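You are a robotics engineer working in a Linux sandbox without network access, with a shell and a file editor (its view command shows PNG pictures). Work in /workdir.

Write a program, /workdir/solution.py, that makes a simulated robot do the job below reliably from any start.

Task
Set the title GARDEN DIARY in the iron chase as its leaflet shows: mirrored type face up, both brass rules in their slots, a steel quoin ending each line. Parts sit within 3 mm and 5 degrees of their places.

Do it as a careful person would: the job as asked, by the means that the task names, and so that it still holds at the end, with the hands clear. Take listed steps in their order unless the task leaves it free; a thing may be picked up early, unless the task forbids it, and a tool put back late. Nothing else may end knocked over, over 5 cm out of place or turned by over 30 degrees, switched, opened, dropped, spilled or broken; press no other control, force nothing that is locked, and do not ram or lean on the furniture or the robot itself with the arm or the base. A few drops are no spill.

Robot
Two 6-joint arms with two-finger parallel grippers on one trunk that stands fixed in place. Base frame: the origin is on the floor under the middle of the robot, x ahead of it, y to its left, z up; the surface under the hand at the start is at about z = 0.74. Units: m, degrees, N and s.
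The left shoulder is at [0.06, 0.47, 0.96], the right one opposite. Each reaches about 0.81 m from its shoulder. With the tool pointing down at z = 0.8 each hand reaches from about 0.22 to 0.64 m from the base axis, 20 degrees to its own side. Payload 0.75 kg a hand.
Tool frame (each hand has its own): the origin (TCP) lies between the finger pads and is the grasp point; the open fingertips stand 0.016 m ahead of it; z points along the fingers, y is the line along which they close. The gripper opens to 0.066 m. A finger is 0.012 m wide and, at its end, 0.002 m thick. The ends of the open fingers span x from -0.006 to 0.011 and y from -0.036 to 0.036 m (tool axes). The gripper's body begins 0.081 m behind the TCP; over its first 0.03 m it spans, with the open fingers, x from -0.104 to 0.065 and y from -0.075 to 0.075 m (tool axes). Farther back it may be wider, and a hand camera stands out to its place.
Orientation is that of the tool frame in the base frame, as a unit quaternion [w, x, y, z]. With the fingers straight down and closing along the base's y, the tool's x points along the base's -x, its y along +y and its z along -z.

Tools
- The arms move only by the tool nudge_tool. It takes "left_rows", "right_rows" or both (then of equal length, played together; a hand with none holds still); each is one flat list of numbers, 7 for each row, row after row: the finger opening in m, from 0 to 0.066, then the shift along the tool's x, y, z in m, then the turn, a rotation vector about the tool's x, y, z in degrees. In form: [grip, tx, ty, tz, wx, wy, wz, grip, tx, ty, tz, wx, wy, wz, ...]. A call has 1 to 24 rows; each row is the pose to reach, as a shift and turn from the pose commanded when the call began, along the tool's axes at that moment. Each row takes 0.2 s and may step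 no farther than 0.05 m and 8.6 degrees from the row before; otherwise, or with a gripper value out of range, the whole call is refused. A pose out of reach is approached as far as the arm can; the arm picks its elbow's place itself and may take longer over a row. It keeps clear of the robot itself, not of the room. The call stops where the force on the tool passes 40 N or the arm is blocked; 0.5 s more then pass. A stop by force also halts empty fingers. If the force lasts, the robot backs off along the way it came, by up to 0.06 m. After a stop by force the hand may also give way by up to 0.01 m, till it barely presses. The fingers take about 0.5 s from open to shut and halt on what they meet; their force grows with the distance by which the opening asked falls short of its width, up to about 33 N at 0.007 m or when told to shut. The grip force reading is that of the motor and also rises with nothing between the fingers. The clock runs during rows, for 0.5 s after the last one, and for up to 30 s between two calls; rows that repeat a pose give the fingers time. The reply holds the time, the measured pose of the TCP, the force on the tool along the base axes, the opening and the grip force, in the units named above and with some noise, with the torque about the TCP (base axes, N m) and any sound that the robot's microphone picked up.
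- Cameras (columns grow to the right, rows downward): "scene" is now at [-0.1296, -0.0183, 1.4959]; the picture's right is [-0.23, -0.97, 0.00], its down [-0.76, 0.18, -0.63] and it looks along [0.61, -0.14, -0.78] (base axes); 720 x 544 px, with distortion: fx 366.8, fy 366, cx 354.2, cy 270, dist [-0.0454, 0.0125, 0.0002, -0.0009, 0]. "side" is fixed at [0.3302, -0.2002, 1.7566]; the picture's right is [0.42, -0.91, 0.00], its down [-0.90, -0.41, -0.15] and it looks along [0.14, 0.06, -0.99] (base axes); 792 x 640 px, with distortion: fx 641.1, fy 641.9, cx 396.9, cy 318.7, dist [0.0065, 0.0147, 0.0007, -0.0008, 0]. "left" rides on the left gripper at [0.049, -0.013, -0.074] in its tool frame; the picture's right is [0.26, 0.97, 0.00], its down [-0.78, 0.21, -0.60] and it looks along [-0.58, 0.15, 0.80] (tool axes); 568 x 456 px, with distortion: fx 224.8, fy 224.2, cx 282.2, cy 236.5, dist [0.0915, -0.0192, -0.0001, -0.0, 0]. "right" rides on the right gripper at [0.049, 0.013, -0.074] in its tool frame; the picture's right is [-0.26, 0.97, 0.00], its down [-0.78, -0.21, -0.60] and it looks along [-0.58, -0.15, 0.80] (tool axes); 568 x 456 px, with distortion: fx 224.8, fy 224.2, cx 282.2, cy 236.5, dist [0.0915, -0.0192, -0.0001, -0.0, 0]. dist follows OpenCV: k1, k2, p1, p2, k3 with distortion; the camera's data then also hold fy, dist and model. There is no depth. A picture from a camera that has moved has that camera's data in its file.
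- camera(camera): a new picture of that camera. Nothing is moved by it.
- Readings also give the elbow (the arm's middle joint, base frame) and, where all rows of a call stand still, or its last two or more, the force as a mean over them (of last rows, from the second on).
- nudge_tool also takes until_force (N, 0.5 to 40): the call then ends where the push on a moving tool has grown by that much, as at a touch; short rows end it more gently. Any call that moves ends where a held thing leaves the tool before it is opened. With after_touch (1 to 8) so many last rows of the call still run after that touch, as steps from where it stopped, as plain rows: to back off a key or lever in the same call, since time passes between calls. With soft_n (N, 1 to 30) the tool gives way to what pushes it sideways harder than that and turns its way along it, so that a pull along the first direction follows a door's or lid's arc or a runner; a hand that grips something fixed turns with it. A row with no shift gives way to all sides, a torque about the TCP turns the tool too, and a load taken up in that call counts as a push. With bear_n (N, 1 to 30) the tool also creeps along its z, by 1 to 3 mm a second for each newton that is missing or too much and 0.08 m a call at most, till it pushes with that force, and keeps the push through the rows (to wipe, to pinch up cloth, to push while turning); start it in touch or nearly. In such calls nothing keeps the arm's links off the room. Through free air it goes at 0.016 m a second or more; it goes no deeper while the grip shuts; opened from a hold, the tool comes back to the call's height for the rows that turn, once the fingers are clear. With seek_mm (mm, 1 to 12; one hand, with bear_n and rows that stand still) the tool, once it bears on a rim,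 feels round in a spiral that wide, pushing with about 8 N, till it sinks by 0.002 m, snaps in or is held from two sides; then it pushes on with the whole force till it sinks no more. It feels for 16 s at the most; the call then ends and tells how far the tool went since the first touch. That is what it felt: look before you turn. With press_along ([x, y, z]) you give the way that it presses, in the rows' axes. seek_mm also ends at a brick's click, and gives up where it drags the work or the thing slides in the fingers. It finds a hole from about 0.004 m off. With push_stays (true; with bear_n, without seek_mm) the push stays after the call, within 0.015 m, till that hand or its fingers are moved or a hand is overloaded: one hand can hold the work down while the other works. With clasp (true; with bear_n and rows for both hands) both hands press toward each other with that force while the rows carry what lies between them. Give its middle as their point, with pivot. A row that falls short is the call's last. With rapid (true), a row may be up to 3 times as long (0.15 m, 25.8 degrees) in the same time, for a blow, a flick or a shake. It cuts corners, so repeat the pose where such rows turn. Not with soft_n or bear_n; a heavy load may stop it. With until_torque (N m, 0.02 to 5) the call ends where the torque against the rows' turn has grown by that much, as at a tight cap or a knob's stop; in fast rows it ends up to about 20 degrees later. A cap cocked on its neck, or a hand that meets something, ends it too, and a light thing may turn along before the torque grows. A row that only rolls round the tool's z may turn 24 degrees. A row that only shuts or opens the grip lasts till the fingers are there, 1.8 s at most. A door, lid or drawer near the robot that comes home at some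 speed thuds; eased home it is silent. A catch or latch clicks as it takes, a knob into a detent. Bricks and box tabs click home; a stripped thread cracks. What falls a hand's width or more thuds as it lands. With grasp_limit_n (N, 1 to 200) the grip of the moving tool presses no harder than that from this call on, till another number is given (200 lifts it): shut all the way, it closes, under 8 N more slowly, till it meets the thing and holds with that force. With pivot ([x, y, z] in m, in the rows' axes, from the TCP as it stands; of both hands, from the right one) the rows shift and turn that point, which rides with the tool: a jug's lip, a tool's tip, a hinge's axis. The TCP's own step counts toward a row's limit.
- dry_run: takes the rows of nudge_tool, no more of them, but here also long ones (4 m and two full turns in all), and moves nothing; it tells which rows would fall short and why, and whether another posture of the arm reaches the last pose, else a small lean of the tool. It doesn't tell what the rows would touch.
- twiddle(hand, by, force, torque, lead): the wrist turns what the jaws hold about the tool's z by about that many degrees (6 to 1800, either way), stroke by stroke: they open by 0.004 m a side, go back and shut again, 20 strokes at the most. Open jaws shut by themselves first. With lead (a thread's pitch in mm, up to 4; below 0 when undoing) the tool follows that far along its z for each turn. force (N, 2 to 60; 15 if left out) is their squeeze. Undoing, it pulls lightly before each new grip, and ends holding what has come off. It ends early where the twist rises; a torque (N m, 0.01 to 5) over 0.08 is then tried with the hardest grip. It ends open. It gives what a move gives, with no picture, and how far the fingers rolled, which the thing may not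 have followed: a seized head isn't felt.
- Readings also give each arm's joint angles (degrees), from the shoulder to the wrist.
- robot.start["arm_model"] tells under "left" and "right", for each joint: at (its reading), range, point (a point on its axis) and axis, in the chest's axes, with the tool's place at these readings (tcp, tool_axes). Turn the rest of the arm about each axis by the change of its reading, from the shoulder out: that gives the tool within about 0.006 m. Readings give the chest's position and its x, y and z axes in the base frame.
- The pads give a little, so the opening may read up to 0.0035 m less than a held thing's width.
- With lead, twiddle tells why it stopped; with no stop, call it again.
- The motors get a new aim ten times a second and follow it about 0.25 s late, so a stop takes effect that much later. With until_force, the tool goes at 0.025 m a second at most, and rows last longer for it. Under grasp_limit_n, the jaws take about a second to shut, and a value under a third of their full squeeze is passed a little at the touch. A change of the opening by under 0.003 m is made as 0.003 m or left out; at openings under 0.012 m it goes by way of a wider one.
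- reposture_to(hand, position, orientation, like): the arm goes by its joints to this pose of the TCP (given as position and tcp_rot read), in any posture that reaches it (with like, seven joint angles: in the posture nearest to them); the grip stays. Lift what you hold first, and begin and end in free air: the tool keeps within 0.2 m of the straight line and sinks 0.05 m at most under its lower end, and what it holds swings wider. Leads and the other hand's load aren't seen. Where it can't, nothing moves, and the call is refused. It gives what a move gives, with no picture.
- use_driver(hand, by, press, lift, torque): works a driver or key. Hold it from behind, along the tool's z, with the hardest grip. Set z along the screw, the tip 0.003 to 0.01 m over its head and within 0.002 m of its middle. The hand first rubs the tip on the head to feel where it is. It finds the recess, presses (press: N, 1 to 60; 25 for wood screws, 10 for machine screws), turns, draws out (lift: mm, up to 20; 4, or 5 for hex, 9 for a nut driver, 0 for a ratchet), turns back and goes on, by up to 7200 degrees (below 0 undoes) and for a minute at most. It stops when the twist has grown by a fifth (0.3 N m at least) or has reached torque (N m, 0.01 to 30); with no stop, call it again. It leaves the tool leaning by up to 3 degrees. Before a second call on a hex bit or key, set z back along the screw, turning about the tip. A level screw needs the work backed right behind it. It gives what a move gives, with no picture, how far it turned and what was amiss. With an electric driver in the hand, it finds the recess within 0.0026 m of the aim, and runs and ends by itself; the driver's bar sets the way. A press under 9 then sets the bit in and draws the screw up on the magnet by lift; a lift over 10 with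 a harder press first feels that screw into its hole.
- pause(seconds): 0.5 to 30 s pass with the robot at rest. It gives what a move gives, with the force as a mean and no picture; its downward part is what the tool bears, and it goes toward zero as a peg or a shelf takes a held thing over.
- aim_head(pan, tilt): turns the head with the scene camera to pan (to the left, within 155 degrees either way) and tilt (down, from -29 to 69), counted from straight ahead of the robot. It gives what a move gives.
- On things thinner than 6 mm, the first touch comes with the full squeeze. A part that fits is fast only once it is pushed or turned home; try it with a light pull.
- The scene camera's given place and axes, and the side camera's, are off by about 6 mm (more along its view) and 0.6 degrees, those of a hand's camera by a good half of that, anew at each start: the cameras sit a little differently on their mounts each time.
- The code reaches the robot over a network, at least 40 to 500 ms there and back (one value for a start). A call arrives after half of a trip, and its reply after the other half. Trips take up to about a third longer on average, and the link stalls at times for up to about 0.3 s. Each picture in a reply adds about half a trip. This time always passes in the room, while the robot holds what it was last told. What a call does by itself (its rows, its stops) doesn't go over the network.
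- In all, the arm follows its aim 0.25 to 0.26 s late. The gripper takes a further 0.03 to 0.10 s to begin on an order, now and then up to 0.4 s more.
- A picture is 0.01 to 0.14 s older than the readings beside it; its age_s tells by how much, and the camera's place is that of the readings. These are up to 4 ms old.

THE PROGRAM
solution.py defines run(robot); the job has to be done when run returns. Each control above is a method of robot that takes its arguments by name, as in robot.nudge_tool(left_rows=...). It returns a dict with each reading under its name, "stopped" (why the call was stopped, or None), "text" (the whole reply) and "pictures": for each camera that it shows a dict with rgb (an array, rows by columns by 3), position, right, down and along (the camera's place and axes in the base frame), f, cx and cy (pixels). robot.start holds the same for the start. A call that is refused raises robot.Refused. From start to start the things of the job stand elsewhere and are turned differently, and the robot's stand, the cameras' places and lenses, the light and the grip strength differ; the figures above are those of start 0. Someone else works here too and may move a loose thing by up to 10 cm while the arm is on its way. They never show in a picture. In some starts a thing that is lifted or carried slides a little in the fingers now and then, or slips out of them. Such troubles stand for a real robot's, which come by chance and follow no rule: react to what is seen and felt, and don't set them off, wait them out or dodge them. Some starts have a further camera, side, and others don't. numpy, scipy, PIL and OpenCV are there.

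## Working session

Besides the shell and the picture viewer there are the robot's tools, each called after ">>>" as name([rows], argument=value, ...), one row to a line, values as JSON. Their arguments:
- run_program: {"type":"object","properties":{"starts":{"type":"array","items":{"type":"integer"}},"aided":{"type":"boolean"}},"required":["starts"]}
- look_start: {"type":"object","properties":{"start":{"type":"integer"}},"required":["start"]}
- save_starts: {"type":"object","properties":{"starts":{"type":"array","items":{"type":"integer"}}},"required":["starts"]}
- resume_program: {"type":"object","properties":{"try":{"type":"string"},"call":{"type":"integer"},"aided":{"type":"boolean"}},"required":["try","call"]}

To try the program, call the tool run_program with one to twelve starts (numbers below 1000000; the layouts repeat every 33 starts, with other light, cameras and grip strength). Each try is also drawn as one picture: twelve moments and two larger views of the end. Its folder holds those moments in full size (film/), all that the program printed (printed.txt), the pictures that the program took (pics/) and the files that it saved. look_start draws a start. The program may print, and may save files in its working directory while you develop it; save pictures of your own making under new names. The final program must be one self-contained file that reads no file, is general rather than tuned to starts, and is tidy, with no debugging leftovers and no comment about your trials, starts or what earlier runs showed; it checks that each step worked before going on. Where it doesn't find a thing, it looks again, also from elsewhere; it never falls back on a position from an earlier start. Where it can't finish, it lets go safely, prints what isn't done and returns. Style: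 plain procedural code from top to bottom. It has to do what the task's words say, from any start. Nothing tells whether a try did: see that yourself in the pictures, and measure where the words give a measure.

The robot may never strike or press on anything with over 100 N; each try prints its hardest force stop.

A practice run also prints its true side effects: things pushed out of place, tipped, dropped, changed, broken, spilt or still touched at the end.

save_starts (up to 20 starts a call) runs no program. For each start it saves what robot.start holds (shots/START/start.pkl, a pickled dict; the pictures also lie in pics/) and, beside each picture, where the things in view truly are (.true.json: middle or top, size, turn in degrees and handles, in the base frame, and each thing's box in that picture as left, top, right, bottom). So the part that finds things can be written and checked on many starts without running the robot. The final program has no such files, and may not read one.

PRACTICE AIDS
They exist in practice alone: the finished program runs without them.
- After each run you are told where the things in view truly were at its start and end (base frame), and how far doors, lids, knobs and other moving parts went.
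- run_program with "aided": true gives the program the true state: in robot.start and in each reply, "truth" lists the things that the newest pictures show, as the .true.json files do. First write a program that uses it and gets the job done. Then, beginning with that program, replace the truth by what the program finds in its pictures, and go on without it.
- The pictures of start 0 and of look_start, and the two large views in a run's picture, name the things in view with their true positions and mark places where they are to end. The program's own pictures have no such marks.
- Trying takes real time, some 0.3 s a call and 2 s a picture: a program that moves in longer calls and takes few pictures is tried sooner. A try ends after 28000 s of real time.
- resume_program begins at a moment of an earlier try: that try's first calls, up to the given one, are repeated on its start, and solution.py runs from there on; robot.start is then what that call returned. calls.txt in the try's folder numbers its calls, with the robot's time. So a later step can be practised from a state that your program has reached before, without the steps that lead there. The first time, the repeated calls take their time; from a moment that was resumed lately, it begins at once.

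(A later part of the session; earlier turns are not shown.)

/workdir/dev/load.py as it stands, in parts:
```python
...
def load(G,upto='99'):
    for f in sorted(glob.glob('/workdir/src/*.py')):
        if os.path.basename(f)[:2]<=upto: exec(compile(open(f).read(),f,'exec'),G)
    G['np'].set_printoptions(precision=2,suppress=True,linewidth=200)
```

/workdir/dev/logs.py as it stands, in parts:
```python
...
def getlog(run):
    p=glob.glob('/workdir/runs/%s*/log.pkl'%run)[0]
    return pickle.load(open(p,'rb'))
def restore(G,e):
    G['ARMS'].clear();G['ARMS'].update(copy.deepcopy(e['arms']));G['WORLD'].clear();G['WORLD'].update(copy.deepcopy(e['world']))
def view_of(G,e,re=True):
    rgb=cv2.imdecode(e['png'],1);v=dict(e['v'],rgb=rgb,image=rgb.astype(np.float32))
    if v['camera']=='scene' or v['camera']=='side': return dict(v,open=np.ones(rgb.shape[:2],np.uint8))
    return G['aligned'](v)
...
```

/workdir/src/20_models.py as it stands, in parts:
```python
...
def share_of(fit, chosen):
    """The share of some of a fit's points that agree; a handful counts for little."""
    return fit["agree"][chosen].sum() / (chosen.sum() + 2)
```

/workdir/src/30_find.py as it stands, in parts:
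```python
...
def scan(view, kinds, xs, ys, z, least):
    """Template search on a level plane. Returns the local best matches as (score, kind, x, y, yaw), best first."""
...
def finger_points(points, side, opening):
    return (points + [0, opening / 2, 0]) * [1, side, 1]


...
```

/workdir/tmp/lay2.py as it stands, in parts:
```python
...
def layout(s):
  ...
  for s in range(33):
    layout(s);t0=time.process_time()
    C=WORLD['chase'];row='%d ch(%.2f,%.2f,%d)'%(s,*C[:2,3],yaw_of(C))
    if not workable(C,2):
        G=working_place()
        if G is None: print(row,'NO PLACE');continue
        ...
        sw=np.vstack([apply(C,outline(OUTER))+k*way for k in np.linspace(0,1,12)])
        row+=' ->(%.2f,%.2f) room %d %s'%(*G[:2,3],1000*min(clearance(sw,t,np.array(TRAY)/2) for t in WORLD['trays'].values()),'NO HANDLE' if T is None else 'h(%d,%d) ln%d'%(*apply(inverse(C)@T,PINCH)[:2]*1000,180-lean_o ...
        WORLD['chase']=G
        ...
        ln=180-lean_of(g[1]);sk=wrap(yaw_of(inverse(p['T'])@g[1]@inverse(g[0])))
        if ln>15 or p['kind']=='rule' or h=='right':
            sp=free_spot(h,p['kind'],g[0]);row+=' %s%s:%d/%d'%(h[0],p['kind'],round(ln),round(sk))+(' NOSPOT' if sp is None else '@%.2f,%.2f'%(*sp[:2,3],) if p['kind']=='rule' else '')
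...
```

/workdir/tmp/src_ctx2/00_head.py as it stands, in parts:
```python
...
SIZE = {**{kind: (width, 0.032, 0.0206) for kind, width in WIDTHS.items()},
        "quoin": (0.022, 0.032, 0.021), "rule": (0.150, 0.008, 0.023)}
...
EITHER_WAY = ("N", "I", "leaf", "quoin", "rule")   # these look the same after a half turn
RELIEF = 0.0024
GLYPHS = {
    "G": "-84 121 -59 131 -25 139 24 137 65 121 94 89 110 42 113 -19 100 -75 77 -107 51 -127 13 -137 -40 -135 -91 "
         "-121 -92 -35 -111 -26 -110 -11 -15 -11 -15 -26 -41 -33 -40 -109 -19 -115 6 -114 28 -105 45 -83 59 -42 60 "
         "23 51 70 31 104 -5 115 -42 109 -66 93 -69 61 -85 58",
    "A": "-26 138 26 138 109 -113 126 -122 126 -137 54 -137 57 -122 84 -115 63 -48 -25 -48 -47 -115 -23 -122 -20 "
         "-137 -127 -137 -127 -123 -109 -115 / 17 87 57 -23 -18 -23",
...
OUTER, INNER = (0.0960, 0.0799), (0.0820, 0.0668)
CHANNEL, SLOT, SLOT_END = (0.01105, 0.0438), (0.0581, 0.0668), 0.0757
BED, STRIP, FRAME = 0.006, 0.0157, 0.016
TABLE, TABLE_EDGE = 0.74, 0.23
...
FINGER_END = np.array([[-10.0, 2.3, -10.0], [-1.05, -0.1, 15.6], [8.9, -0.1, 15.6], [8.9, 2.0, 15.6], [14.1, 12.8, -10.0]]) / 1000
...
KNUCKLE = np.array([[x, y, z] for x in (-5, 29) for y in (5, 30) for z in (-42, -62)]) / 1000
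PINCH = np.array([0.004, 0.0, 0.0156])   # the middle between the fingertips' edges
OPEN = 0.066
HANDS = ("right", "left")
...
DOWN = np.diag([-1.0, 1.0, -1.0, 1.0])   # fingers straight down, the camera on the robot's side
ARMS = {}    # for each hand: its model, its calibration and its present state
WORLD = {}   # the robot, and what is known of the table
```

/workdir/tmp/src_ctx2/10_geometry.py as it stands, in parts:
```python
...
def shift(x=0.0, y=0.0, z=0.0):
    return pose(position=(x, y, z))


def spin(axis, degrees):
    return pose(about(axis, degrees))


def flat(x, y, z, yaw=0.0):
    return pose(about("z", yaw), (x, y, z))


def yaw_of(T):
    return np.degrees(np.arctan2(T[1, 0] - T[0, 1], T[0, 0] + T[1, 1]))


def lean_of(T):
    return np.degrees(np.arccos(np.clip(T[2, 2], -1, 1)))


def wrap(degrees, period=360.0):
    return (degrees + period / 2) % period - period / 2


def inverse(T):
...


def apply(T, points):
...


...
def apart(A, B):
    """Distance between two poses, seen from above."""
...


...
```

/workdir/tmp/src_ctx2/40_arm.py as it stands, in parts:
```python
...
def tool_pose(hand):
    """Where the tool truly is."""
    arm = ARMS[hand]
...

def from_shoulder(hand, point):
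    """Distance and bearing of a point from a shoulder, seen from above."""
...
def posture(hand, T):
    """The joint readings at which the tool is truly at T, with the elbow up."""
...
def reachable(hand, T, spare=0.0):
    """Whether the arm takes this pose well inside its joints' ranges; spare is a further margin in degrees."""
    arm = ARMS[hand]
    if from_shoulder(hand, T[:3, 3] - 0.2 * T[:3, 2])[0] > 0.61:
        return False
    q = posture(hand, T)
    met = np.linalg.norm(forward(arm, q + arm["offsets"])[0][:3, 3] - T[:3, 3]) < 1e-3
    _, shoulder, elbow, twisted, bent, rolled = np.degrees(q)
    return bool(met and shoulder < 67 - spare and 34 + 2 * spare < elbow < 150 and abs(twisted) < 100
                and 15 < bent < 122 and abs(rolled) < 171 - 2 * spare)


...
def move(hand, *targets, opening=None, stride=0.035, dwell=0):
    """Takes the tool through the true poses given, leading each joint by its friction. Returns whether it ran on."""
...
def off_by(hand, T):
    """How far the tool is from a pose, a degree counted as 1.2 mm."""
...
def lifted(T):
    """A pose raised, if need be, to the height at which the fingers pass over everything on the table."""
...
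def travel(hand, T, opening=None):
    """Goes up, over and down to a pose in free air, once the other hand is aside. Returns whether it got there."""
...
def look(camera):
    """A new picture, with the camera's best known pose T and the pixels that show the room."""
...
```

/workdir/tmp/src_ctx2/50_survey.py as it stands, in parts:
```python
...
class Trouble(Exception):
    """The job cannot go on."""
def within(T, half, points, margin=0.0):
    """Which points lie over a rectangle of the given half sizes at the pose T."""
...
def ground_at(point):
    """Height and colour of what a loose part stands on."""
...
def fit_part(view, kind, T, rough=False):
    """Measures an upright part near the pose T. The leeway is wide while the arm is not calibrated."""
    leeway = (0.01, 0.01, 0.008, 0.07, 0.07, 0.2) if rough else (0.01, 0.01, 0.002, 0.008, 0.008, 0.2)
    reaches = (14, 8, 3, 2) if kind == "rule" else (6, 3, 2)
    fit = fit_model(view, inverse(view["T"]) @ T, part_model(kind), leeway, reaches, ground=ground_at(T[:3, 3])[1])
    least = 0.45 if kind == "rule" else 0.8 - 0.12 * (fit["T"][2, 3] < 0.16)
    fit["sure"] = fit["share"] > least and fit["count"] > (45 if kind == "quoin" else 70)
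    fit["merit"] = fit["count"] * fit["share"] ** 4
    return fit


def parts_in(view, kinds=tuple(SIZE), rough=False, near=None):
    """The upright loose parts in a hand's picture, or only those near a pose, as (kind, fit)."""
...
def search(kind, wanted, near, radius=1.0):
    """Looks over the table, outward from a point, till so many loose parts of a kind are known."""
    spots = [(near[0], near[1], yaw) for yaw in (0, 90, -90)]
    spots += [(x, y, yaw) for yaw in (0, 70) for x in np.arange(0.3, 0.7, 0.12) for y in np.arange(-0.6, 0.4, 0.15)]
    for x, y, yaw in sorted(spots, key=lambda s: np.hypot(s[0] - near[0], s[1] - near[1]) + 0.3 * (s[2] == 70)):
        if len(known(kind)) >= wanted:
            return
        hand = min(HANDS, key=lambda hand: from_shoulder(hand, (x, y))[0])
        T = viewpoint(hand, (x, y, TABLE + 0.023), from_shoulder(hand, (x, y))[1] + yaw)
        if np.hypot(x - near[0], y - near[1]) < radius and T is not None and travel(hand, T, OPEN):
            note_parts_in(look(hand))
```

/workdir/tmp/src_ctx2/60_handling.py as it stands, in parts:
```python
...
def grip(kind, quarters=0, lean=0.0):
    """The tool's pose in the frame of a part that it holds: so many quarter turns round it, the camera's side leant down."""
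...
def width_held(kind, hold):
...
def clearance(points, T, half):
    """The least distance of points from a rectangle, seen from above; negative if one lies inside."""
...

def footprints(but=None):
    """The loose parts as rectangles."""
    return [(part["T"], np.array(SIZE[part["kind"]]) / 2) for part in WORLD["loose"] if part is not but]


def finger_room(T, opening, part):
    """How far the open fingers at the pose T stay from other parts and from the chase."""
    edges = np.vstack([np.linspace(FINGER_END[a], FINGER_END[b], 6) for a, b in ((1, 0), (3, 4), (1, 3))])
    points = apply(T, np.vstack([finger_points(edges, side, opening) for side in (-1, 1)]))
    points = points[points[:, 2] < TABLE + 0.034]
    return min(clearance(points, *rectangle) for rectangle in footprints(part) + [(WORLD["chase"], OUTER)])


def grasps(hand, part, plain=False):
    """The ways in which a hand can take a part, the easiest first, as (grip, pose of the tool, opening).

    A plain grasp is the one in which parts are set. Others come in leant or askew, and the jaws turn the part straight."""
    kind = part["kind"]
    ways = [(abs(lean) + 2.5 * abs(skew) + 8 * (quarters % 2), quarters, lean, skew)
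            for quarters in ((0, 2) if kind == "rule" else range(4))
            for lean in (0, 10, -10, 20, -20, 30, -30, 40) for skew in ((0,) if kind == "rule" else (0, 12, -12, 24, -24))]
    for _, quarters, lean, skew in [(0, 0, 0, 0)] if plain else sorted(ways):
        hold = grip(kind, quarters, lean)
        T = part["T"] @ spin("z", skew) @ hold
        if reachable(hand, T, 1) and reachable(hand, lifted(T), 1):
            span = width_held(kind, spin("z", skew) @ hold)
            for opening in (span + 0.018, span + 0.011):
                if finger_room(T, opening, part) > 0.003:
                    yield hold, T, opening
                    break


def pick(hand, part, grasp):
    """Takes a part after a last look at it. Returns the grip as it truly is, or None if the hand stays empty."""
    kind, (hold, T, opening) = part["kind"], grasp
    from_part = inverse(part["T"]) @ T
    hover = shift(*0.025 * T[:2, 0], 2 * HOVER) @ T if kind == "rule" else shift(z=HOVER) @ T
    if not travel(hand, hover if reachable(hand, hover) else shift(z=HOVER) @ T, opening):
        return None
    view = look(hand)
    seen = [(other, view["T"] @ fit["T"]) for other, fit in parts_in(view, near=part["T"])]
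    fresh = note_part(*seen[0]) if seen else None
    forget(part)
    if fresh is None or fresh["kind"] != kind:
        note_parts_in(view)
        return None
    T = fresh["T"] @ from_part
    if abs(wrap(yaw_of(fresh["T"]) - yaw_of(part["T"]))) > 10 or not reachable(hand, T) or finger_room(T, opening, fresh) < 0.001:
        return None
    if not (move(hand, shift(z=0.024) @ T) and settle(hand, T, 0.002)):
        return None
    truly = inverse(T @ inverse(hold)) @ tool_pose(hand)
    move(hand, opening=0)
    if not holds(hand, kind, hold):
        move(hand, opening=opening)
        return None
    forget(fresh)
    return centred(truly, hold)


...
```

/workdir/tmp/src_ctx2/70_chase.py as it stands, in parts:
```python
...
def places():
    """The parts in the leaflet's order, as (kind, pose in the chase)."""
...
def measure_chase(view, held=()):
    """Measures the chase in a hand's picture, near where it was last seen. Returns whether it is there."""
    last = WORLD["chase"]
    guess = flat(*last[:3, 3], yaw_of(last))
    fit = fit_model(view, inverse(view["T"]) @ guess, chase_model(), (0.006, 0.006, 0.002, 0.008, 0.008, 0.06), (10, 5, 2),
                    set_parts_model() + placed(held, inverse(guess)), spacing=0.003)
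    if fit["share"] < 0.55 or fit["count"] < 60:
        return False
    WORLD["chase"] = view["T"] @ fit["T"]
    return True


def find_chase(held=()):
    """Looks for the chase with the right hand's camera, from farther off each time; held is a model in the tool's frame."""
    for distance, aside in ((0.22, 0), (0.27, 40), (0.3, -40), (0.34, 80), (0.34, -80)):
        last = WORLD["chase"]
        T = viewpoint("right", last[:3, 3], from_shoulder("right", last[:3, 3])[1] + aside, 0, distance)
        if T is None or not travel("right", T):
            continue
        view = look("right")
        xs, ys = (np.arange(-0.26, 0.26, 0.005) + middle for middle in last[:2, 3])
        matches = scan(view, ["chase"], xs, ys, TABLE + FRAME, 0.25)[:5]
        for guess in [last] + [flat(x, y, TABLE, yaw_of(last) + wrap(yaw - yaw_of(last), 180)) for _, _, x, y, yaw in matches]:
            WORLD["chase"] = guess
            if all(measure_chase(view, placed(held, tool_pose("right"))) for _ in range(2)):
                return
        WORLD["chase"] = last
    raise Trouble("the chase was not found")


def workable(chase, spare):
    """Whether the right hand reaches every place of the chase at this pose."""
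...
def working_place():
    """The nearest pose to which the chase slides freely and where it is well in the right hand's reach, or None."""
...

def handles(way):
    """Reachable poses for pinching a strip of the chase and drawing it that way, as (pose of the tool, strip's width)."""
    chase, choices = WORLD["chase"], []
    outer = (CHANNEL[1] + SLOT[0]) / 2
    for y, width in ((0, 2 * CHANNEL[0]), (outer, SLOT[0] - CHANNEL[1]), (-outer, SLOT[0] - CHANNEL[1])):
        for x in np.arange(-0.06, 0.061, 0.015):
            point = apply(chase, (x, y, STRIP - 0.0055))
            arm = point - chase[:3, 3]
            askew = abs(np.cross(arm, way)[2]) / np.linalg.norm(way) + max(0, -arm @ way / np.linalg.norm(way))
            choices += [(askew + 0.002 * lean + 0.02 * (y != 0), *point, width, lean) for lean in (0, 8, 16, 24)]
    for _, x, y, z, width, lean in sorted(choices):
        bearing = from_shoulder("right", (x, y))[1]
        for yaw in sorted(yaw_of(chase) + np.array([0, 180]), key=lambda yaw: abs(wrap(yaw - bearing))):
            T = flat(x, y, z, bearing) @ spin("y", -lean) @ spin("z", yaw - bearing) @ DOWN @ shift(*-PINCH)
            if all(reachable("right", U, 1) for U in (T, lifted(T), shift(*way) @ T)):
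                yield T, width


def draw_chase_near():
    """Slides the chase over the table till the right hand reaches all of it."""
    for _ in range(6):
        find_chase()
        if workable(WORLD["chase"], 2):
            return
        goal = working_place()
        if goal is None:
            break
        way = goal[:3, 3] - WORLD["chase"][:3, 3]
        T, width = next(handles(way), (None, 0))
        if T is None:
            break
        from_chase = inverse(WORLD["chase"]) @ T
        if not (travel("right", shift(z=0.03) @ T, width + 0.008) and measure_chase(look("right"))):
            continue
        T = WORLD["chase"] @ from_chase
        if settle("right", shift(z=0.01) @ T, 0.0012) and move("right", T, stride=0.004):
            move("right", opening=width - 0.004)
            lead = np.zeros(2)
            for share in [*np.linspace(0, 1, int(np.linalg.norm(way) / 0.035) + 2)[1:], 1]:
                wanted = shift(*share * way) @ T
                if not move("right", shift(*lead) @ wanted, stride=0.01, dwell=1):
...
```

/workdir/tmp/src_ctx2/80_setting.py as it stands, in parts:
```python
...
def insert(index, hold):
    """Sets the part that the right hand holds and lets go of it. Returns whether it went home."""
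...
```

```bash
cd /workdir && export OPENBLAS_NUM_THREADS=1 && python - <<'P'
s=open('src/70_chase.py').read()
s=s.replace('''    if fit["share"] < 0.55 or fit["count"] < 60:
        return False
''','''    ends = np.abs(fit["directions"][:, 1]) > 0.9
    if fit["share"] < 0.5 or fit["count"] < 60 or (ends.sum() >= 10 and share_of(fit, ends) < 0.38):
        return False
''')
s=s.replace('''        for guess in [last] + [flat(x, y, TABLE, yaw_of(last) + wrap(yaw - yaw_of(last), 180)) for _, _, x, y, yaw in matches]:
''','''        guesses = [flat(x, y, TABLE, yaw_of(last) + wrap(yaw - yaw_of(last), 180)) for _, _, x, y, yaw in matches]
        for guess in [last, *guesses, last @ shift(0.012), last @ shift(-0.012)]:
''')
open('src/70_chase.py','w').write(s)
P
cat > tmp/gs.py <<'P'
# glyph share statistics on all hand views of runs
import sys;sys.path.insert(0,'/workdir/dev');from load import *;load(globals(),'99');from logs import *
out=[]
for run in sys.argv[2:]:
    L=getlog(run);log=L['log']
    V={e['n']:e for e in log if e['k']=='view' and e['v']['camera'] in ARMS or e['k']=='view' and e['v']['camera'] in HANDS}
    picks=[e for e in log if e['k']=='in' and e['name']=='pick'][:30]
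    for p in picks:
        n=min((k for k in V if k>p['n']),default=None)
        if n is None or n-p['n']>8: continue
        restore(globals(),V[n]);v=view_of(globals(),V[n]);part=p['a'][1]
        xs, ys = (np.arange(-0.11, 0.11, 0.002) + m for m in part['T'][:2, 3])
        for sc,kind,x,y,yaw in scan(v,tuple(SIZE),xs,ys,TABLE+0.024,0.55):
            if within(WORLD['chase'],OUTER,(x,y),-0.005): continue
            f=fit_part(v,kind,flat(x,y,ground_at((x,y))[0],yaw));T=v['T']@f['T']
            tr=[q for q in WORLD['loose'] if q['kind']==kind and apart(q['T'],T)<0.008 and abs(wrap(yaw_of(q['T'])-yaw_of(T),180 if kind in EITHER_WAY else 360))<20]
            top=f['points'][:,2]>0.022
            out.append((run,n,kind,bool(tr),ground_at((x,y))[0]>TABLE,sc,f['share'],f['count'],share_of(f,top),top.sum(),f['T'][2,3],apart(T,part['T'])))
pickle.dump(out,open(sys.argv[1],'wb'))
P
(python tmp/gs.py tmp/g1.pkl 020_start104 020_start99 020_start102 & python tmp/gs.py tmp/g2.pkl 020_start101 020_start100 020_start103; wait); python - <<'P'
import pickle,numpy as np
o=pickle.load(open('/workdir/tmp/g1.pkl','rb'))+pickle.load(open('/workdir/tmp/g2.pkl','rb'))
np.set_printoptions(precision=2,suppress=True,linewidth=200)
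for name,sel in (('letters',lambda k:k in 'GARDENIY'),('leaf',lambda k:k=='leaf'),('quoin',lambda k:k=='quoin'),('rule',lambda k:k=='rule')):
  for true,tray in ((1,1),(1,0),(0,1),(0,0)):
    a=np.array([r[5:] for r in o if sel(r[2]) and r[3]==true and r[4]==tray and r[7]>30],float)
    if len(a): print(name,'true' if true else 'false','tray' if tray else 'table',len(a),'scan',np.percentile(a[:,0],[0,5,50,95,100]),'share',np.percentile(a[:,1],[0,5,50,95,100]),'glyph',np.percentile(a[:,3],[0,5,50,95,100]),'n',np.percentile(a[:,4],[0,5,50]))
print([ (r[0][4:],r[1],r[2],round(r[6],2),round(r[8],2),int(r[9])) for r in o if not r[3] and r[8]>.8 and r[2] not in ('rule','quoin')])
print([ (r[0][4:],r[1],r[2],round(r[6],2),round(r[8],2),int(r[9])) for r in o if r[3] and r[8]<.8 and r[11]<.01 and r[2] not in ('rule','quoin')])
P
```

```text
letters true tray 106 scan [0.59 0.66 0.79 0.88 0.89] share [0.25 0.78 0.96 1.   1.  ] glyph [0.26 0.69 0.91 0.97 0.98] n [39. 54. 88.]
letters true table 85 scan [0.55 0.59 0.81 0.91 0.93] share [0.61 0.67 0.83 0.93 0.96] glyph [0.79 0.87 0.94 0.97 0.98] n [40.  59.8 94. ]
letters false tray 509 scan [0.55 0.56 0.63 0.8  0.86] share [0.12 0.15 0.3  0.61 0.85] glyph [0.   0.04 0.29 0.55 0.93] n [26. 54. 81.]
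letters false table 684 scan [0.55 0.56 0.63 0.8  0.88] share [0.11 0.14 0.24 0.49 0.86] glyph [0.   0.12 0.28 0.59 0.91] n [22.   51.15 82.  ]
leaf true tray 43 scan [0.71 0.83 0.93 0.96 0.96] share [0.66 0.81 0.99 1.   1.  ] glyph [0.51 0.59 0.93 0.95 0.95] n [19.  23.1 40. ]
leaf true table 2 scan [0.91 0.91 0.91 0.92 0.92] share [0.81 0.81 0.81 0.82 0.82] glyph [0.95 0.95 0.95 0.95 0.95] n [40. 40. 40.]
leaf false tray 28 scan [0.55 0.55 0.6  0.7  0.71] share [0.27 0.28 0.33 0.45 0.58] glyph [0.   0.   0.05 0.29 0.4 ] n [18.   24.55 40.  ]
leaf false table 31 scan [0.55 0.55 0.57 0.66 0.76] share [0.2  0.2  0.25 0.39 0.44] glyph [0.05 0.05 0.17 0.33 0.43] n [17.  24.5 40. ]
quoin true tray 38 scan [0.59 0.61 0.87 0.92 0.93] share [0.55 0.58 1.   1.   1.  ] glyph [0. 0. 0. 0. 0.] n [0. 0. 0.]
quoin true table 2 scan [0.9  0.9  0.92 0.94 0.94] share [0.97 0.97 0.99 1.   1.  ] glyph [0. 0. 0. 0. 0.] n [0. 0. 0.]
quoin false tray 1 scan [0.72 0.72 0.72 0.72 0.72] share [0.56 0.56 0.56 0.56 0.56] glyph [0. 0. 0. 0. 0.] n [0. 0. 0.]
quoin false table 12 scan [0.56 0.56 0.58 0.65 0.68] share [0.44 0.44 0.55 0.6  0.63] glyph [0. 0. 0. 0. 0.] n [0. 0. 0.]
rule true tray 6 scan [0.8  0.83 0.91 0.93 0.93] share [0.79 0.82 0.91 0.94 0.94] glyph [0.65 0.68 0.83 0.93 0.96] n [ 88.    89.25 116.  ]
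rule true table 2 scan [0.89 0.89 0.91 0.93 0.93] share [0.91 0.92 0.92 0.93 0.93] glyph [0.86 0.86 0.87 0.87 0.87] n [116.  116.1 117. ]
rule false tray 10 scan [0.71 0.72 0.78 0.88 0.88] share [0.61 0.64 0.78 0.94 0.95] glyph [0.62 0.66 0.78 0.94 0.95] n [63.  69.3 89. ]
rule false table 2 scan [0.67 0.67 0.69 0.71 0.71] share [0.21 0.21 0.22 0.24 0.24] glyph [0.17 0.18 0.25 0.33 0.34] n [81.  81.1 82. ]
[('start104', 122, 'I', np.float64(0.71), np.float64(0.89), 54), ('start104', 224, 'I', np.float64(0.78), np.float64(0.88), 54), ('start99', 128, 'I', np.float64(0.81), np.float64(0.89), 54), ('start99', 354, 'I', np.float64(0.84), np.float64(0.89), 54), ('start99', 365, 'I', np.float64(0.54), np.float64(0.88), 54), ('start99', 731, 'I', np.float64(0.86), np.float64(0.88), 31), ('start101', 143, 'I', np.float64(0.81), np.float64(0.93), 54), ('start101', 153, 'I', np.float64(0.54), np.float64(0.89), 54), ('start101', 247, 'I', np.float64(0.84), np.float64(0.89), 54), ('start101', 259, 'I', np.float64(0.57), np.float64(0.91), 54), ('start100', 133, 'I', np.float64(0.73), np.float64(0.88), 54), ('start100', 164, 'I', np.float64(0.51), np.float64(0.91), 54), ('start100', 195, 'I', np.float64(0.54), np.float64(0.91), 54), ('start100', 226, 'I', np.float64(0.51), np.float64(0.91), 54), ('start100', 257, 'I', np.float64(0.52), np.float64(0.91), 54), ('start100', 364, 'G', np.float64(0.77), np.float64(0.83), 39), ('start100', 395, 'G', np.float64(0.72), np.float64(0.87), 43), ('start100', 643, 'I', np.float64(0.49), np.float64(0.89), 54), ('start103', 54, 'I', np.float64(0.85), np.float64(0.82), 26), ('start103', 162, 'I', np.float64(0.54), np.float64(0.91), 54), ('start103', 542, 'I', np.float64(0.76), np.float64(0.88), 54)]
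[('start99', 424, 'R', np.float64(0.82), np.float64(0.77), 90)]
```

```bash
cd /workdir && export OPENBLAS_NUM_THREADS=1 && python - <<'P'
s=open('src/50_survey.py').read()
old=s[s.index('    least = 0.45 if kind == "rule"'):s.index('    return fit\n\n\ndef parts_in')]
new='''    share = (fit["share"] + share_of(fit, fit["points"][:, 2] > SIZE[kind][2] + RELIEF / 2)) / 2 if kind in GLYPHS else fit["share"]
    fit["sure"] = share > (0.5 if kind == "rule" else 0.72) and fit["count"] > (45 if kind == "quoin" else 70)
    fit["merit"] = fit["count"] * share ** 4
'''
s=s.replace(old,new)
open('src/50_survey.py','w').write(s)
P
python dev/tr.py 020_start102 36 75 m | cut -c1-170; echo; python dev/tr.py 020_start99 50 70 m | cut -c1-170
```

```text
36   mv r 5 [ 563 -389  860] err [ 0.8  1.2 -0.1] [0.3 0.1 0.1] gap 66.1
37 VIEW right
38   mv r 5 [ 570 -475  880] err [-1.  -0.4  0.1] [-0.1  0.1 -0.4] gap 66.1
39 VIEW right
40   mv r 5 [ 572 -397  833] err [ 0.8  1.1 -0. ] [-0.   0.   0.4] gap 66.1
41 VIEW right
42   mv r 5 [ 617 -395  902] err [-1.2 -1.   1.6] [ 0.1 -0.1 -0.2] gap 66.1
43 VIEW right
44   mv r 5 [ 609 -371  910] err [ 0.6  0.3 -2.5] [-0.1 -0.  -0.1] gap 66.1
45 VIEW right
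46   mv r 5 [ 557 -304  859] err [-0.6  0.5  1.1] [-0.2 -0.1  0.3] gap 66.1
47 VIEW right
48   mv r 5 [ 544 -401  860] err [-0.2 -0.9 -0.9] [ 0.2  0.1 -0. ] gap 66.1
49 VIEW right
49 < calibrate 0.000928
49 < survey [view view view]
50   mv r 5 [426  55 876] err [ 0.6 -1.1 -2.5] [-0.4  0.1  0. ] gap 66.1
51 VIEW right
51 > draw_chase_near
52   mv r 5 [ 623 -131  865] err [ 1.5 -2.3 -1.2] [ 0.3  0.  -0.6] gap 66.1
53 VIEW right
53 < chase True (655.2,-100.3,745.0|-7.4 ln0.7)
53 < chase True (657.3,-99.9,743.8|-7.0 ln0.1)
53 < find_chase None
54   mv r 5 [613 -94 784] err [0.5 2.5 0.8] [0.2 0.3 0. ] gap 30.0
55 VIEW right
55 < chase True (657.7,-99.1,744.1|-7.1 ln0.5)
56   mv r 7 [613 -94 764] err [-2.1 -1.2 -2.3] [-0.1  0.1  0.3] gap 30.0
57   mv r 7 [613 -94 764] err [-1.3 -2.2 -3.6] [-0.6  0.4 -0.3] gap 30.0
58   mv r 7 [613 -94 764] err [1.5 1.9 3.4] [ 0.3 -0.4  0.5] gap 30.0
59   mv r 7 [613 -94 764] err [1.  0.1 2.1] [ 0.3 -0.4 -0.3] gap 30.0
60   mv r 7 [613 -94 764] err [-0.7 -0.8 -3.5] [-0.4  0.6  0.1] gap 30.0
60 < settle False
61   mv r 5 [ 616 -135  861] err [-0.7  0.6  6.1] [ 0.1 -0.4 -0.2] gap 30.0
62 VIEW right
62 < chase True (657.0,-99.6,743.9|-7.0 ln0.1)
62 < chase True (657.0,-99.6,743.9|-7.0 ln0.1)
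62 < find_chase None
63   mv r 5 [612 -94 784] err [-1.1  1.4 -1.9] [ 0.3 -0.3  0.2] gap 30.0
64 VIEW right
64 < chase True (657.4,-99.5,743.8|-7.1 ln0.5)
65   mv r 7 [613 -94 764] err [-1.3 -0.9 -3.8] [-0.1  0.5  0.1] gap 30.0
66   mv r 7 [613 -94 764] err [ 1.6 -0.9  1.1] [-0.2 -0.1  0. ] gap 30.0
67   mv r 7 [613 -94 764] err [-1.4 -1.7 -4. ] [-0.3  0.7 -0.1] gap 30.0
68   mv r 7 [613 -94 764] err [ 2.9 -0.   2.8] [-0.1 -0.4 -0. ] gap 30.0
69   mv r 7 [613 -94 764] err [-0.1  0.2  1.6] [ 0.3 -0.3 -0.1] gap 30.0
69 < settle True
70   mv r 1 [613 -94 754] err [0.8 1.2 3.2] [ 0.2 -0.3  0.1] gap 30.0
71   mv r 0 [614 -94 757] err [0. 0. 0.] [0. 0. 0.] gap 23.2
72 STOP stopped in row 4 (right hand): the held thing left the tool; the commanded pose is now the measured one
72   mv r 1 [579 -98 754] err [8.5 2.9 5.9] [ 0.4 -0.4  0. ] gap 18.2
73   mv r 1 [588 -95 760] err [0.4 0.3 0.3] [ 0.1 -0.1  0.1] gap 18.2
74   mv r 0 [588 -95 760] err [0. 0. 0.] [0. 0. 0.] gap 28.1
75   mv r 5 [ 609 -125  869] err [ 1.4  1.5 14.6] [ 0.8 -1.3  0.4] gap 28.1

50   mv r 5 [469   5 881] err [ 2.5 -1.8 -3.6] [-0.5 -0.   0.1] gap 66.0
51 VIEW right
51 > draw_chase_near
52   mv r 5 [ 540 -157  873] err [ 2.2 -2.7  1.2] [ 0.1 -0.1 -0.8] gap 66.0
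53 VIEW right
53 < chase True (523.6,-150.1,740.6|-9.1 ln0.5)
53 < chase True (523.6,-150.1,740.7|-9.1 ln0.5)
53 < find_chase None
54   mv r 5 [ 523 -150  781] err [-0.9  2.8  0.2] [0.4 0.4 0.2] gap 30.0
55 VIEW right
55 < chase True (522.8,-149.8,741.1|-9.0 ln0.7)
56   mv r 7 [ 523 -150  761] err [-0.5  0.6  0.1] [-0.3  0.1  0.1] gap 30.0
56 < settle True
57   mv r 1 [ 523 -150  751] err [-0.5  0.5 -1.1] [ 0.1 -0.1  0.1] gap 30.0
58   mv r 0 [ 522 -150  749] err [0. 0. 0.] [0. 0. 0.] gap 21.8
59   mv r 1 [ 495 -163  751] err [ 2.6  1.4 -2.1] [ 0.4 -0.6  1.3] gap 21.9
60   mv r 1 [ 465 -177  751] err [ 3.6  0.9 -2.5] [ 0.2 -0.9  1.9] gap 21.9
61   mv r 1 [ 436 -191  751] err [ 2.6 -0.6 -2.8] [-0.  -0.7  2.1] gap 22.1
62   mv r 1 [ 437 -189  751] err [-1.6 -1.7 -2.4] [-0.4  0.1  1.7] gap 21.9
63   mv r 1 [ 435 -191  749] err [-0.4  0.5  0.2] [ 0.   0.  -0.2] gap 21.8
64   mv r 0 [ 435 -190  751] err [0. 0. 0.] [0. 0. 0.] gap 27.8
65   mv r 5 [ 469 -180  870] err [-2.3 -0.9 -0.6] [0.1 0.2 0. ] gap 27.8
66 VIEW right
66 < chase True (437.5,-191.0,740.4|-7.3 ln0.4)
66 < chase True (442.1,-191.6,740.5|-7.3 ln0.4)
66 < find_chase None
66 < draw_chase_near None
66 > set_part 0
66 > fetch G
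66 > search G 1
66 < search None
66 > pick left G(538.5,70.5,744.0|-97.5 ln0.0)
67   mv r 5 [ 356 -380  864] err [2.2 1.5 0.4] [ 0.  -0.3 -0.1] gap 27.8
69   mv l 5 [539  71 792] err [-0.7  1.6 -1.6] [0.2 0.2 0.2] gap 42.0
70 VIEW left
```

```bash
cd /workdir && export OPENBLAS_NUM_THREADS=1 && python tmp/lay2.py | cut -c1-200
```

```text
0 ch(0.53,-0.16,-9) ->(0.45,-0.20) room 21 h(0,0) ln0 lR:40/-24 lquoin:30/0 lrule:0/0@0.28,0.00 t2
1 ch(0.56,-0.16,4) ->(0.45,-0.20) room 20 h(-15,0) ln0 lR:40/0 lquoin:20/0 lrule:0/0@0.28,0.00 t2
2 ch(0.52,-0.11,-90) ->(0.41,-0.16) room 15 h(0,0) ln0 lR:40/-12 rI:10/0 lquoin:20/0 lrule:10/0@0.28,-0.01 t3
3 ch(0.65,-0.10,-7) ->(0.38,-0.12) room 11 h(-29,0) ln24 lR:20/0 rI:10/0 lrule:0/0@0.26,0.00 t2
4 ch(0.50,-0.16,-1) ->(0.43,-0.18) room 19 h(0,0) ln0 lrule:0/0@0.28,0.00 t1
5 ch(0.52,-0.16,-91) ->(0.43,-0.18) room 19 h(0,0) ln0 lR:20/0 lrule:0/0@0.28,0.00 t1
6 ch(0.53,-0.09,-91) ->(0.41,-0.15) room 17 h(0,0) ln7 lrule:0/0@0.28,0.00 t1
7 ch(0.49,-0.10,-96) ->(0.36,-0.11) room 16 h(0,0) ln0 lR:20/0 lrule:0/0@0.26,0.03 t1
8 ch(0.40,-0.15,-179) lrule:0/0@0.28,0.03 t0
9 ch(0.48,-0.15,-95) ->(0.43,-0.18) room 13 h(0,0) ln0 lR:20/0 lrule:0/0@0.28,0.00 t1
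10 ch(0.53,-0.10,-82) ->(0.37,-0.11) room 16 h(0,0) ln7 lR:40/0 lquoin:20/0 lrule:0/0@0.32,0.03 t2
11 ch(0.39,-0.10,-169) lR:20/0 lrule:0/0@0.28,0.06 t1
12 ch(0.58,-0.15,160) ->(0.43,-0.18) room 17 h(0,0) ln7 lR:30/0 lrule:0/0@0.28,0.00 t1
13 ch(0.59,-0.14,92) ->(0.41,-0.16) room 14 h(0,50) ln0 lR:30/0 lrule:0/0@0.28,0.00 t1
14 ch(0.53,-0.14,-177) ->(0.44,-0.19) room 23 h(0,0) ln0 lR:30/0 lrule:0/0@0.28,0.00 t1
15 ch(0.51,-0.14,-92) ->(0.43,-0.18) room 16 h(0,0) ln0 lR:40/0 lquoin:20/0 lrule:0/0@0.28,0.00 t2
16 ch(0.46,-0.16,-165) lR:20/0 lrule:0/0@0.28,0.00 t1
17 ch(0.47,-0.16,-91) lR:40/0 lquoin:20/0 lrule:0/0@0.28,0.00 t1
18 ch(0.51,-0.10,9) ->(0.39,-0.13) room 14 h(0,0) ln0 lG:20/0 lR:40/-24 lquoin:20/0 lrule:10/0@0.34,0.00 t2
19 ch(0.52,-0.10,-90) ->(0.42,-0.17) room 22 h(0,0) ln0 lR:20/0 lrule:0/0@0.28,0.00 t1
20 ch(0.44,-0.11,0) ->(0.39,-0.14) room 12 h(0,0) ln0 lR:40/0 rD:10/0 rI:10/0 lquoin:20/0 lrule:10/0@0.34,-0.01 t4
21 ch(0.52,-0.14,-93) ->(0.44,-0.19) room 25 h(0,0) ln0 lrule:0/0@0.28,0.00 t1
22 ch(0.62,-0.15,101) ->(0.41,-0.16) room 14 h(0,0) ln16 lR:40/0 lquoin:20/0 lrule:0/0@0.28,0.02 t2
23 ch(0.49,-0.15,-172) ->(0.43,-0.18) room 54 h(0,0) ln0 lR:30/0 lrule:0/0@0.28,0.00 t1
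24 ch(0.51,-0.16,-96) ->(0.44,-0.19) room 18 h(0,0) ln0 lR:30/0 lrule:0/0@0.28,0.00 t1
25 ch(0.58,-0.08,-3) ->(0.38,-0.12) room 12 h(-44,0) ln8 lR:20/0 rI:10/0 lrule:0/0@0.32,0.00 t3
26 ch(0.46,-0.14,-94) lR:30/-12 lquoin:20/0 lrule:0/0@0.28,0.00 t1
27 ch(0.49,-0.14,-12) ->(0.41,-0.16) room 18 h(0,0) ln0 lR:20/0 lrule:0/0@0.28,0.00 t1
28 ch(0.55,-0.15,102) ->(0.44,-0.19) room 12 h(0,0) ln0 lR:40/0 lquoin:20/0 lrule:0/0@0.28,0.00 t2
29 ch(0.46,-0.15,11) ->(0.43,-0.18) room 13 h(0,0) ln0 lrule:0/0@0.28,-0.06 t1
30 ch(0.50,-0.10,14) ->(0.42,-0.17) room 20 h(0,0) ln0 lrule:0/0@0.28,0.00 t1
31 ch(0.51,-0.15,93) ->(0.44,-0.19) room 32 h(0,0) ln0 lR:20/0 lrule:0/0@0.28,0.00 t1
32 ch(0.57,-0.16,17) ->(0.44,-0.19) room 12 h(-15,0) ln0 lR:40/-12 rI:10/0 lquoin:30/0 lrule:0/0@0.28,0.00 t3
```

```bash
cd /workdir && export OPENBLAS_NUM_THREADS=1 && cat > tmp/reach.py <<'P'
import sys;sys.path.insert(0,'/workdir/tmp');from lay2 import *
layout(2)
st=pickle.load(open('shots/2/start.pkl','rb'));print(np.array(st['arm_model']['left']['range']).T)
sh=ARMS['left']['points'][0]
for lean in (0,10,20,30,35,40,45,50,55,60):
    row=''
    for off in (0,20,35):
        best=None
        for r in np.arange(.55,.85,.002):
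            b=-35;T=flat(sh[0]+r*np.cos(np.radians(b)),sh[1]+r*np.sin(np.radians(b)),.744,b+off)@grip('R',0,lean)
            if reachable('left',T,1) and reachable('left',lifted(T),1): best=(r,np.degrees(posture('left',T)),np.degrees(posture('left',lifted(T))))
        row+=' | %.3f %s e%.0f'%(best[0],best[1][1:5].round(),best[2][2]) if best else ' | none'
    print(lean,row)
far=[]
for s in range(33):
    layout(s);p=[p for p in WORLD['loose'] if p['kind']=='R' and p['T'][1,3]>-.15][0];r,b=from_shoulder('left',p['T'][:3,3])
    far.append((round(r,3),s,round(wrap(yaw_of(p['T'])-b,90)),round(from_shoulder('right',p['T'][:3,3])[0],3)))
print(sorted(far)[::-1][:14])
P
python tmp/reach.py
```

```text
[[-175. -104.    0.    2. -175. -105. -175.]
 [ 175.   70.    0.  178.  175.  126.  175.]]
0  | 0.584 [64. 39.  0. 77.] e36 | 0.584 [64. 39.  0. 77.] e36 | 0.584 [64. 40.  0. 77.] e37
10  | 0.622 [64. 39.  0. 67.] e36 | 0.618 [64. 40. -4. 67.] e38 | 0.614 [64. 40. -6. 69.] e37
20  | 0.658 [65. 39.  0. 56.] e37 | 0.654 [65. 38. -9. 58.] e37 | 0.644 [ 65.  39. -14.  61.] e37
30  | 0.690 [66. 41.  0. 44.] e40 | 0.682 [ 65.  41. -16.  47.] e40 | 0.668 [ 66.  41. -24.  53.] e40
35  | 0.704 [66. 42.  0. 37.] e42 | 0.694 [ 66.  43. -21.  41.] e43 | 0.678 [ 66.  42. -30.  49.] e42
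40  | 0.714 [66. 45. -0. 30.] e46 | 0.704 [ 66.  45. -28.  35.] e46 | 0.684 [ 65.  45. -38.  45.] e46
45  | 0.724 [66. 47. -0. 22.] e48 | 0.712 [ 66.  47. -37.  30.] e49 | 0.690 [ 66.  47. -47.  42.] e49
50  | none | 0.718 [ 66.  50. -50.  26.] e52 | 0.694 [ 66.  50. -57.  40.] e52
55  | none | 0.722 [ 66.  53. -67.  23.] e55 | 0.694 [ 66.  53. -69.  39.] e56
60  | none | 0.722 [ 66.  56. -88.  23.] e59 | 0.692 [ 66.  57. -81.  39.] e60
[(np.float64(0.713), 18, 23, np.float64(0.786)), (np.float64(0.708), 2, 26, np.float64(0.814)), (np.float64(0.707), 0, 31, np.float64(0.713)), (np.float64(0.7), 20, 24, np.float64(0.781)), (np.float64(0.699), 32, 37, np.float64(0.719)), (np.float64(0.69), 1, 30, np.float64(0.759)), (np.float64(0.688), 28, 31, np.float64(0.743)), (np.float64(0.688), 10, 25, np.float64(0.813)), (np.float64(0.682), 15, 36, np.float64(0.754)), (np.float64(0.681), 26, 39, np.float64(0.721)), (np.float64(0.674), 17, 36, np.float64(0.752)), (np.float64(0.673), 14, 29, np.float64(0.729)), (np.float64(0.67), 22, 43, np.float64(0.747)), (np.float64(0.663), 12, 19, np.float64(0.724))]
```

```bash
cd /workdir && export OPENBLAS_NUM_THREADS=1 && for r in 99 100 101 102 103 104; do python - <<P
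import sys;sys.path.insert(0,'/workdir/dev');from load import *;load(globals());from logs import *
L=getlog('020_start$r');out=[]
for e in L['log']:
    if e['k']=='out' and e['name']=='pick' and e['a'][0]=='left':
        T=e['a'][2][1];ln=180-lean_of(T)
        if ln>15: out.append('%d %s ln%d r%.3f %s'%(e['n'],e['a'][1]['kind'],ln,np.hypot(T[0,3]-.06,T[1,3]-.47),'ok' if e['r'] is not None else 'FAIL'))
print($r,out)
P
done; ls runs/020_start104 runs/020_start104/film | head -40
```

```text
99 ['429 R ln40 r0.705 ok']
100 ['863 R ln40 r0.689 ok']
101 ['70 G ln19 r0.625 FAIL', '451 quoin ln30 r0.652 ok']
102 []
103 []
104 ['301 R ln19 r0.631 ok']
runs/020_start104:
calls.txt
film
film.png
log.pkl
pics
printed.txt
solution.py

runs/020_start104/film:
00_0s.png
01_34s.png
02_62s.png
03_116s.png
04_169s.png
05_218s.png
06_306s.png
07_383s.png
08_530s.png
09_730s.png
10_813s.png
11_915s.png
```

```bash
cd /workdir && export OPENBLAS_NUM_THREADS=1 && python - <<'P'
s=open('src/00_head.py').read()
s=s.replace('''PINCH = np.array''','''CAMERA_BROW = np.array([[66, y, -61] for y in range(-36, 37, 12)]) / 1000   # the camera's foremost edge
PINCH = np.array''')
open('src/00_head.py','w').write(s)

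s=open('src/40_arm.py').read()
s=s.replace("[0] > 0.61:","[0] > 0.62:")
open('src/40_arm.py','w').write(s)

s=open('src/60_handling.py').read()
a=s.index('def footprints');b=s.index('def pick')
s=s[:a]+'''def footprints(but=None):
    """The loose parts as rectangles."""
    return [(part["T"], np.array(SIZE[part["kind"]]) / 2) for part in WORLD["loose"] if part is not but]


def hand_room(T, opening, things):
    """How far the open fingers and the camera at the pose T stay from rectangles that are as high as type."""
    edges = np.vstack([np.linspace(FINGER_END[a], FINGER_END[b], 6) for a, b in ((1, 0), (3, 4), (1, 3))])
    points = apply(T, np.vstack([CAMERA_BROW, *(finger_points(edges, side, opening) for side in (-1, 1))]))
    points = points[points[:, 2] < TABLE + 0.034]
    return min((clearance(points, *rectangle) for rectangle in things), default=1.0)


def room_beside(part, T, opening):
    return hand_room(T, opening, footprints(part) + [(WORLD["chase"], OUTER)])


def grasps(hand, part, plain=False):
    """The ways in which a hand can take a part, the easiest first, as (grip, pose of the tool, opening).

    A plain grasp is the one in which parts are set. Others come in leant or askew, and the jaws turn the part straight."""
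    kind = part["kind"]
    ways = [(abs(lean) + 2.5 * abs(skew) + 8 * (quarters % 2) - 20 * spare, quarters, lean, skew, spare)
            for quarters in ((0, 2) if kind == "rule" else range(4)) for lean in (0, 10, -10, 20, -20, 30, -30, 40, 45)
            for skew in ((0,) if kind == "rule" else (0, 12, -12, 24, -24)) for spare in (1, -1.5)]
    for _, quarters, lean, skew, spare in [(0, 0, 0, 0, 1)] if plain else sorted(ways):
        hold = grip(kind, quarters, lean)
        T = part["T"] @ spin("z", skew) @ hold
        if reachable(hand, T, spare) and reachable(hand, lifted(T), spare):
            span = width_held(kind, spin("z", skew) @ hold)
            for opening in (span + 0.018, span + 0.011):
                if room_beside(part, T, opening) > 0.003:
                    yield hold, T, opening
                    break


'''+s[b:]
s=s.replace("not reachable(hand, T) or finger_room(T, opening, fresh) < 0.001","not reachable(hand, T, -2) or room_beside(fresh, T, opening) < 0.001")
open('src/60_handling.py','w').write(s)

s=open('src/70_chase.py').read()
a=s.index('def handles')
s=s[:a]+'''def handles(way):
    """Reachable poses for pinching the chase's rim and drawing it that way, as (pose of the tool, opening)."""
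    chase, ahead = WORLD["chase"], way / np.linalg.norm(way)
    rims = [(flat((INNER[0] + OUTER[0]) / 2, side * np.mean(CHANNEL), BED, 90), OUTER[0] - INNER[0]) for side in (-1, 1)]
    rims += [(flat(x, (CHANNEL[1] + OUTER[1]) / 2, BED), OUTER[1] - CHANNEL[1]) for x in np.arange(-0.06, 0.061, 0.015)]
    things = footprints() + [(chase @ T, np.array(SIZE[places()[index][0]]) / 2) for index, T in WORLD["set"].items()]
    choices = []
    for rim, width in [(chase @ spin("z", half) @ rim, width) for half in (0, 180) for rim, width in rims]:
        lever = rim[:3, 3] - chase[:3, 3]
        askew = abs(np.cross(lever, ahead)[2]) + max(0, -lever @ ahead) + 0.02 * abs(rim[:3, 0] @ ahead)
        choices += [(askew + 0.003 * lean, *rim[:3, 3], yaw_of(rim), width + 0.016, lean) for lean in (0, 8, 16, 24, 32)]
    for _, x, y, z, along, opening, lean in sorted(choices):
        bearing = from_shoulder("right", (x, y))[1]
        for yaw in sorted(along + np.array([0, 180]), key=lambda yaw: abs(wrap(yaw - bearing))):
            T = flat(x, y, z, bearing) @ spin("y", -lean) @ spin("z", yaw - bearing) @ DOWN @ shift(*-PINCH)
            if all(reachable("right", U, 1) for U in (T, lifted(T), shift(*way) @ T)) and hand_room(T, opening, things) > 0.002:
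                yield T, opening


def drag(T, way, opening):
    """Pinches the chase's rim at the pose T and slides the chase that way, the fingertips resting on its bed."""
    lead = np.array([0, 0, -0.006])
    if not move("right", shift(*lead) @ T, stride=0.005) or off_by("right", T) > 0.008:
        return
    move("right", opening=0)
    T = tool_pose("right")
    for share in [*np.linspace(0, 1, int(np.linalg.norm(way) / 0.025) + 2)[1:], 1]:
        wanted = shift(*share * way) @ T
        if ARMS["right"]["gap"] < 0.008 or not move("right", shift(*lead) @ wanted, stride=0.008, dwell=1):
            break
        lead = np.clip(lead + 0.8 * (wanted - tool_pose("right"))[:3, 3], (-0.04, -0.04, -0.02), (0.04, 0.04, -0.005))
    here = tool_pose("right")
    WORLD["chase"] = shift(*(here - T)[:2, 3]) @ WORLD["chase"]
    move("right", here)
    move("right", opening=opening - 0.006)


def draw_chase_near():
    """Slides the chase over the table till the right hand reaches all of it."""
    for _ in range(7):
        find_chase()
        if workable(WORLD["chase"], 2):
            return
        goal = working_place()
        way = None if goal is None else goal[:3, 3] - WORLD["chase"][:3, 3]
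        handle = None if goal is None else next(handles(way), None)
        if handle is None:
            break
        from_chase, opening = inverse(WORLD["chase"]) @ handle[0], handle[1]
        if travel("right", shift(z=0.035) @ handle[0], opening) and measure_chase(look("right")):
            drag(WORLD["chase"] @ from_chase, way, opening)
    raise Trouble("the chase could not be drawn into reach")
'''
open('src/70_chase.py','w').write(s)

s=open('src/50_survey.py').read()
s=s.replace("for x in np.arange(0.3, 0.7, 0.12)","for x in np.arange(0.26, 0.75, 0.12)")
open('src/50_survey.py','w').write(s)
s=open('tmp/lay2.py').read()
s=s.replace("set=[]","set={}").replace("'h(%d,%d) ln%d'%(*apply(inverse(C)@T,PINCH)[:2]*1000,180-lean_of(T))","'h(%d,%d) ln%d pull%d'%(*apply(inverse(C)@T,PINCH)[:2]*1000,180-lean_of(T),np.degrees(np.arccos(abs(T[:3,1]@way)/np.linalg.norm(way))))")
s=s.replace("if ln>15 or p['kind']=='rule' or h=='right':","if ln>25 or h=='right':")
s=s.replace("    layout(s);t0=time.process_time()\n","    layout(s);t0=time.process_time()\n    for p in WORLD['loose']:\n        if p['T'][1,3]>-.15 and p['kind']=='R': b=np.radians(from_shoulder('left',p['T'][:3,3])[1]);p['T']=shift(.012*np.cos(b),.012*np.sin(b))@p['T']\n")
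open('tmp/lay2.py','w').write(s)
P
python tmp/lay2.py | cut -c1-200
```

```text
0 ch(0.53,-0.16,-9) ->(0.45,-0.20) room 21 h(-60,-61) ln0 pull51 lR:40/-24 lquoin:30/0 t1
1 ch(0.56,-0.16,4) ->(0.45,-0.20) room 20 h(-89,-27) ln0 pull16 lR:40/-12 t1
2 ch(0.52,-0.11,-90) ->(0.41,-0.16) room 15 h(29,-61) ln0 pull22 lR:40/-24 rI:10/0 t2
3 ch(0.65,-0.10,-7) ->(0.38,-0.12) room 11 h(-89,-27) ln7 pull13 rI:10/0 t2
4 ch(0.50,-0.16,-1) ->(0.43,-0.18) room 19 h(-88,-27) ln0 pull18 t0
5 ch(0.52,-0.16,-91) ->(0.43,-0.18) room 19 h(14,-61) ln0 pull11 t0
6 ch(0.53,-0.09,-91) ->(0.41,-0.15) room 17 h(29,-61) ln0 pull28 t0
7 ch(0.49,-0.10,-96) ->(0.36,-0.11) room 16 h(14,-61) ln0 pull11 t0
8 ch(0.40,-0.15,-179) t0
9 ch(0.48,-0.15,-95) ->(0.43,-0.18) room 13 h(45,-61) ln0 pull37 t0
10 ch(0.53,-0.10,-82) ->(0.37,-0.11) room 16 h(0,-61) ln0 pull4 lR:40/0 t1
11 ch(0.39,-0.10,-169) t0
12 ch(0.58,-0.15,160) ->(0.43,-0.18) room 17 h(89,27) ln0 pull32 lR:30/0 t1
13 ch(0.59,-0.14,92) ->(0.41,-0.16) room 14 h(0,61) ln0 pull3 lR:30/0 t1
14 ch(0.53,-0.14,-177) ->(0.44,-0.19) room 23 h(89,27) ln0 pull26 lR:40/0 t1
15 ch(0.51,-0.14,-92) ->(0.43,-0.18) room 16 h(29,-61) ln0 pull24 lR:40/-12 t1
16 ch(0.46,-0.16,-165) t0
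17 ch(0.47,-0.16,-91) lR:45/0 t1
18 ch(0.51,-0.10,9) ->(0.39,-0.13) room 14 h(-88,-27) ln0 pull4 R:NONE(0.725) t1
19 ch(0.52,-0.10,-90) ->(0.42,-0.17) room 22 h(45,-61) ln0 pull33 t0
20 ch(0.44,-0.11,0) ->(0.39,-0.14) room 12 h(-89,-27) ln0 pull28 lR:40/-24 rD:10/0 rI:10/0 t3
21 ch(0.52,-0.14,-93) ->(0.44,-0.19) room 25 h(45,-61) ln0 pull33 t0
22 ch(0.62,-0.15,101) ->(0.41,-0.16) room 14 h(0,61) ln0 pull9 lR:40/12 t1
23 ch(0.49,-0.15,-172) ->(0.43,-0.18) room 54 h(89,27) ln0 pull16 lR:30/0 t1
24 ch(0.51,-0.16,-96) ->(0.44,-0.19) room 18 h(29,-61) ln0 pull29 lR:40/0 t1
25 ch(0.58,-0.08,-3) ->(0.38,-0.12) room 12 h(-88,-27) ln0 pull12 lR:30/0 rI:10/0 t2
26 ch(0.46,-0.14,-94) lR:40/-12 t1
27 ch(0.49,-0.14,-12) ->(0.41,-0.16) room 18 h(-88,-27) ln0 pull24 lR:30/0 t1
28 ch(0.55,-0.15,102) ->(0.44,-0.19) room 12 h(-15,61) ln0 pull8 lR:40/-12 t1
29 ch(0.46,-0.15,11) ->(0.43,-0.18) room 13 h(-60,-61) ln0 pull56 t0
30 ch(0.50,-0.10,14) ->(0.42,-0.17) room 20 h(-88,-27) ln0 pull25 t0
31 ch(0.51,-0.15,93) ->(0.44,-0.19) room 32 h(-29,61) ln0 pull25 t0
32 ch(0.57,-0.16,17) ->(0.44,-0.19) room 12 h(-89,27) ln0 pull3 lR:40/-24 rI:10/0 lquoin:30/0 t3
```

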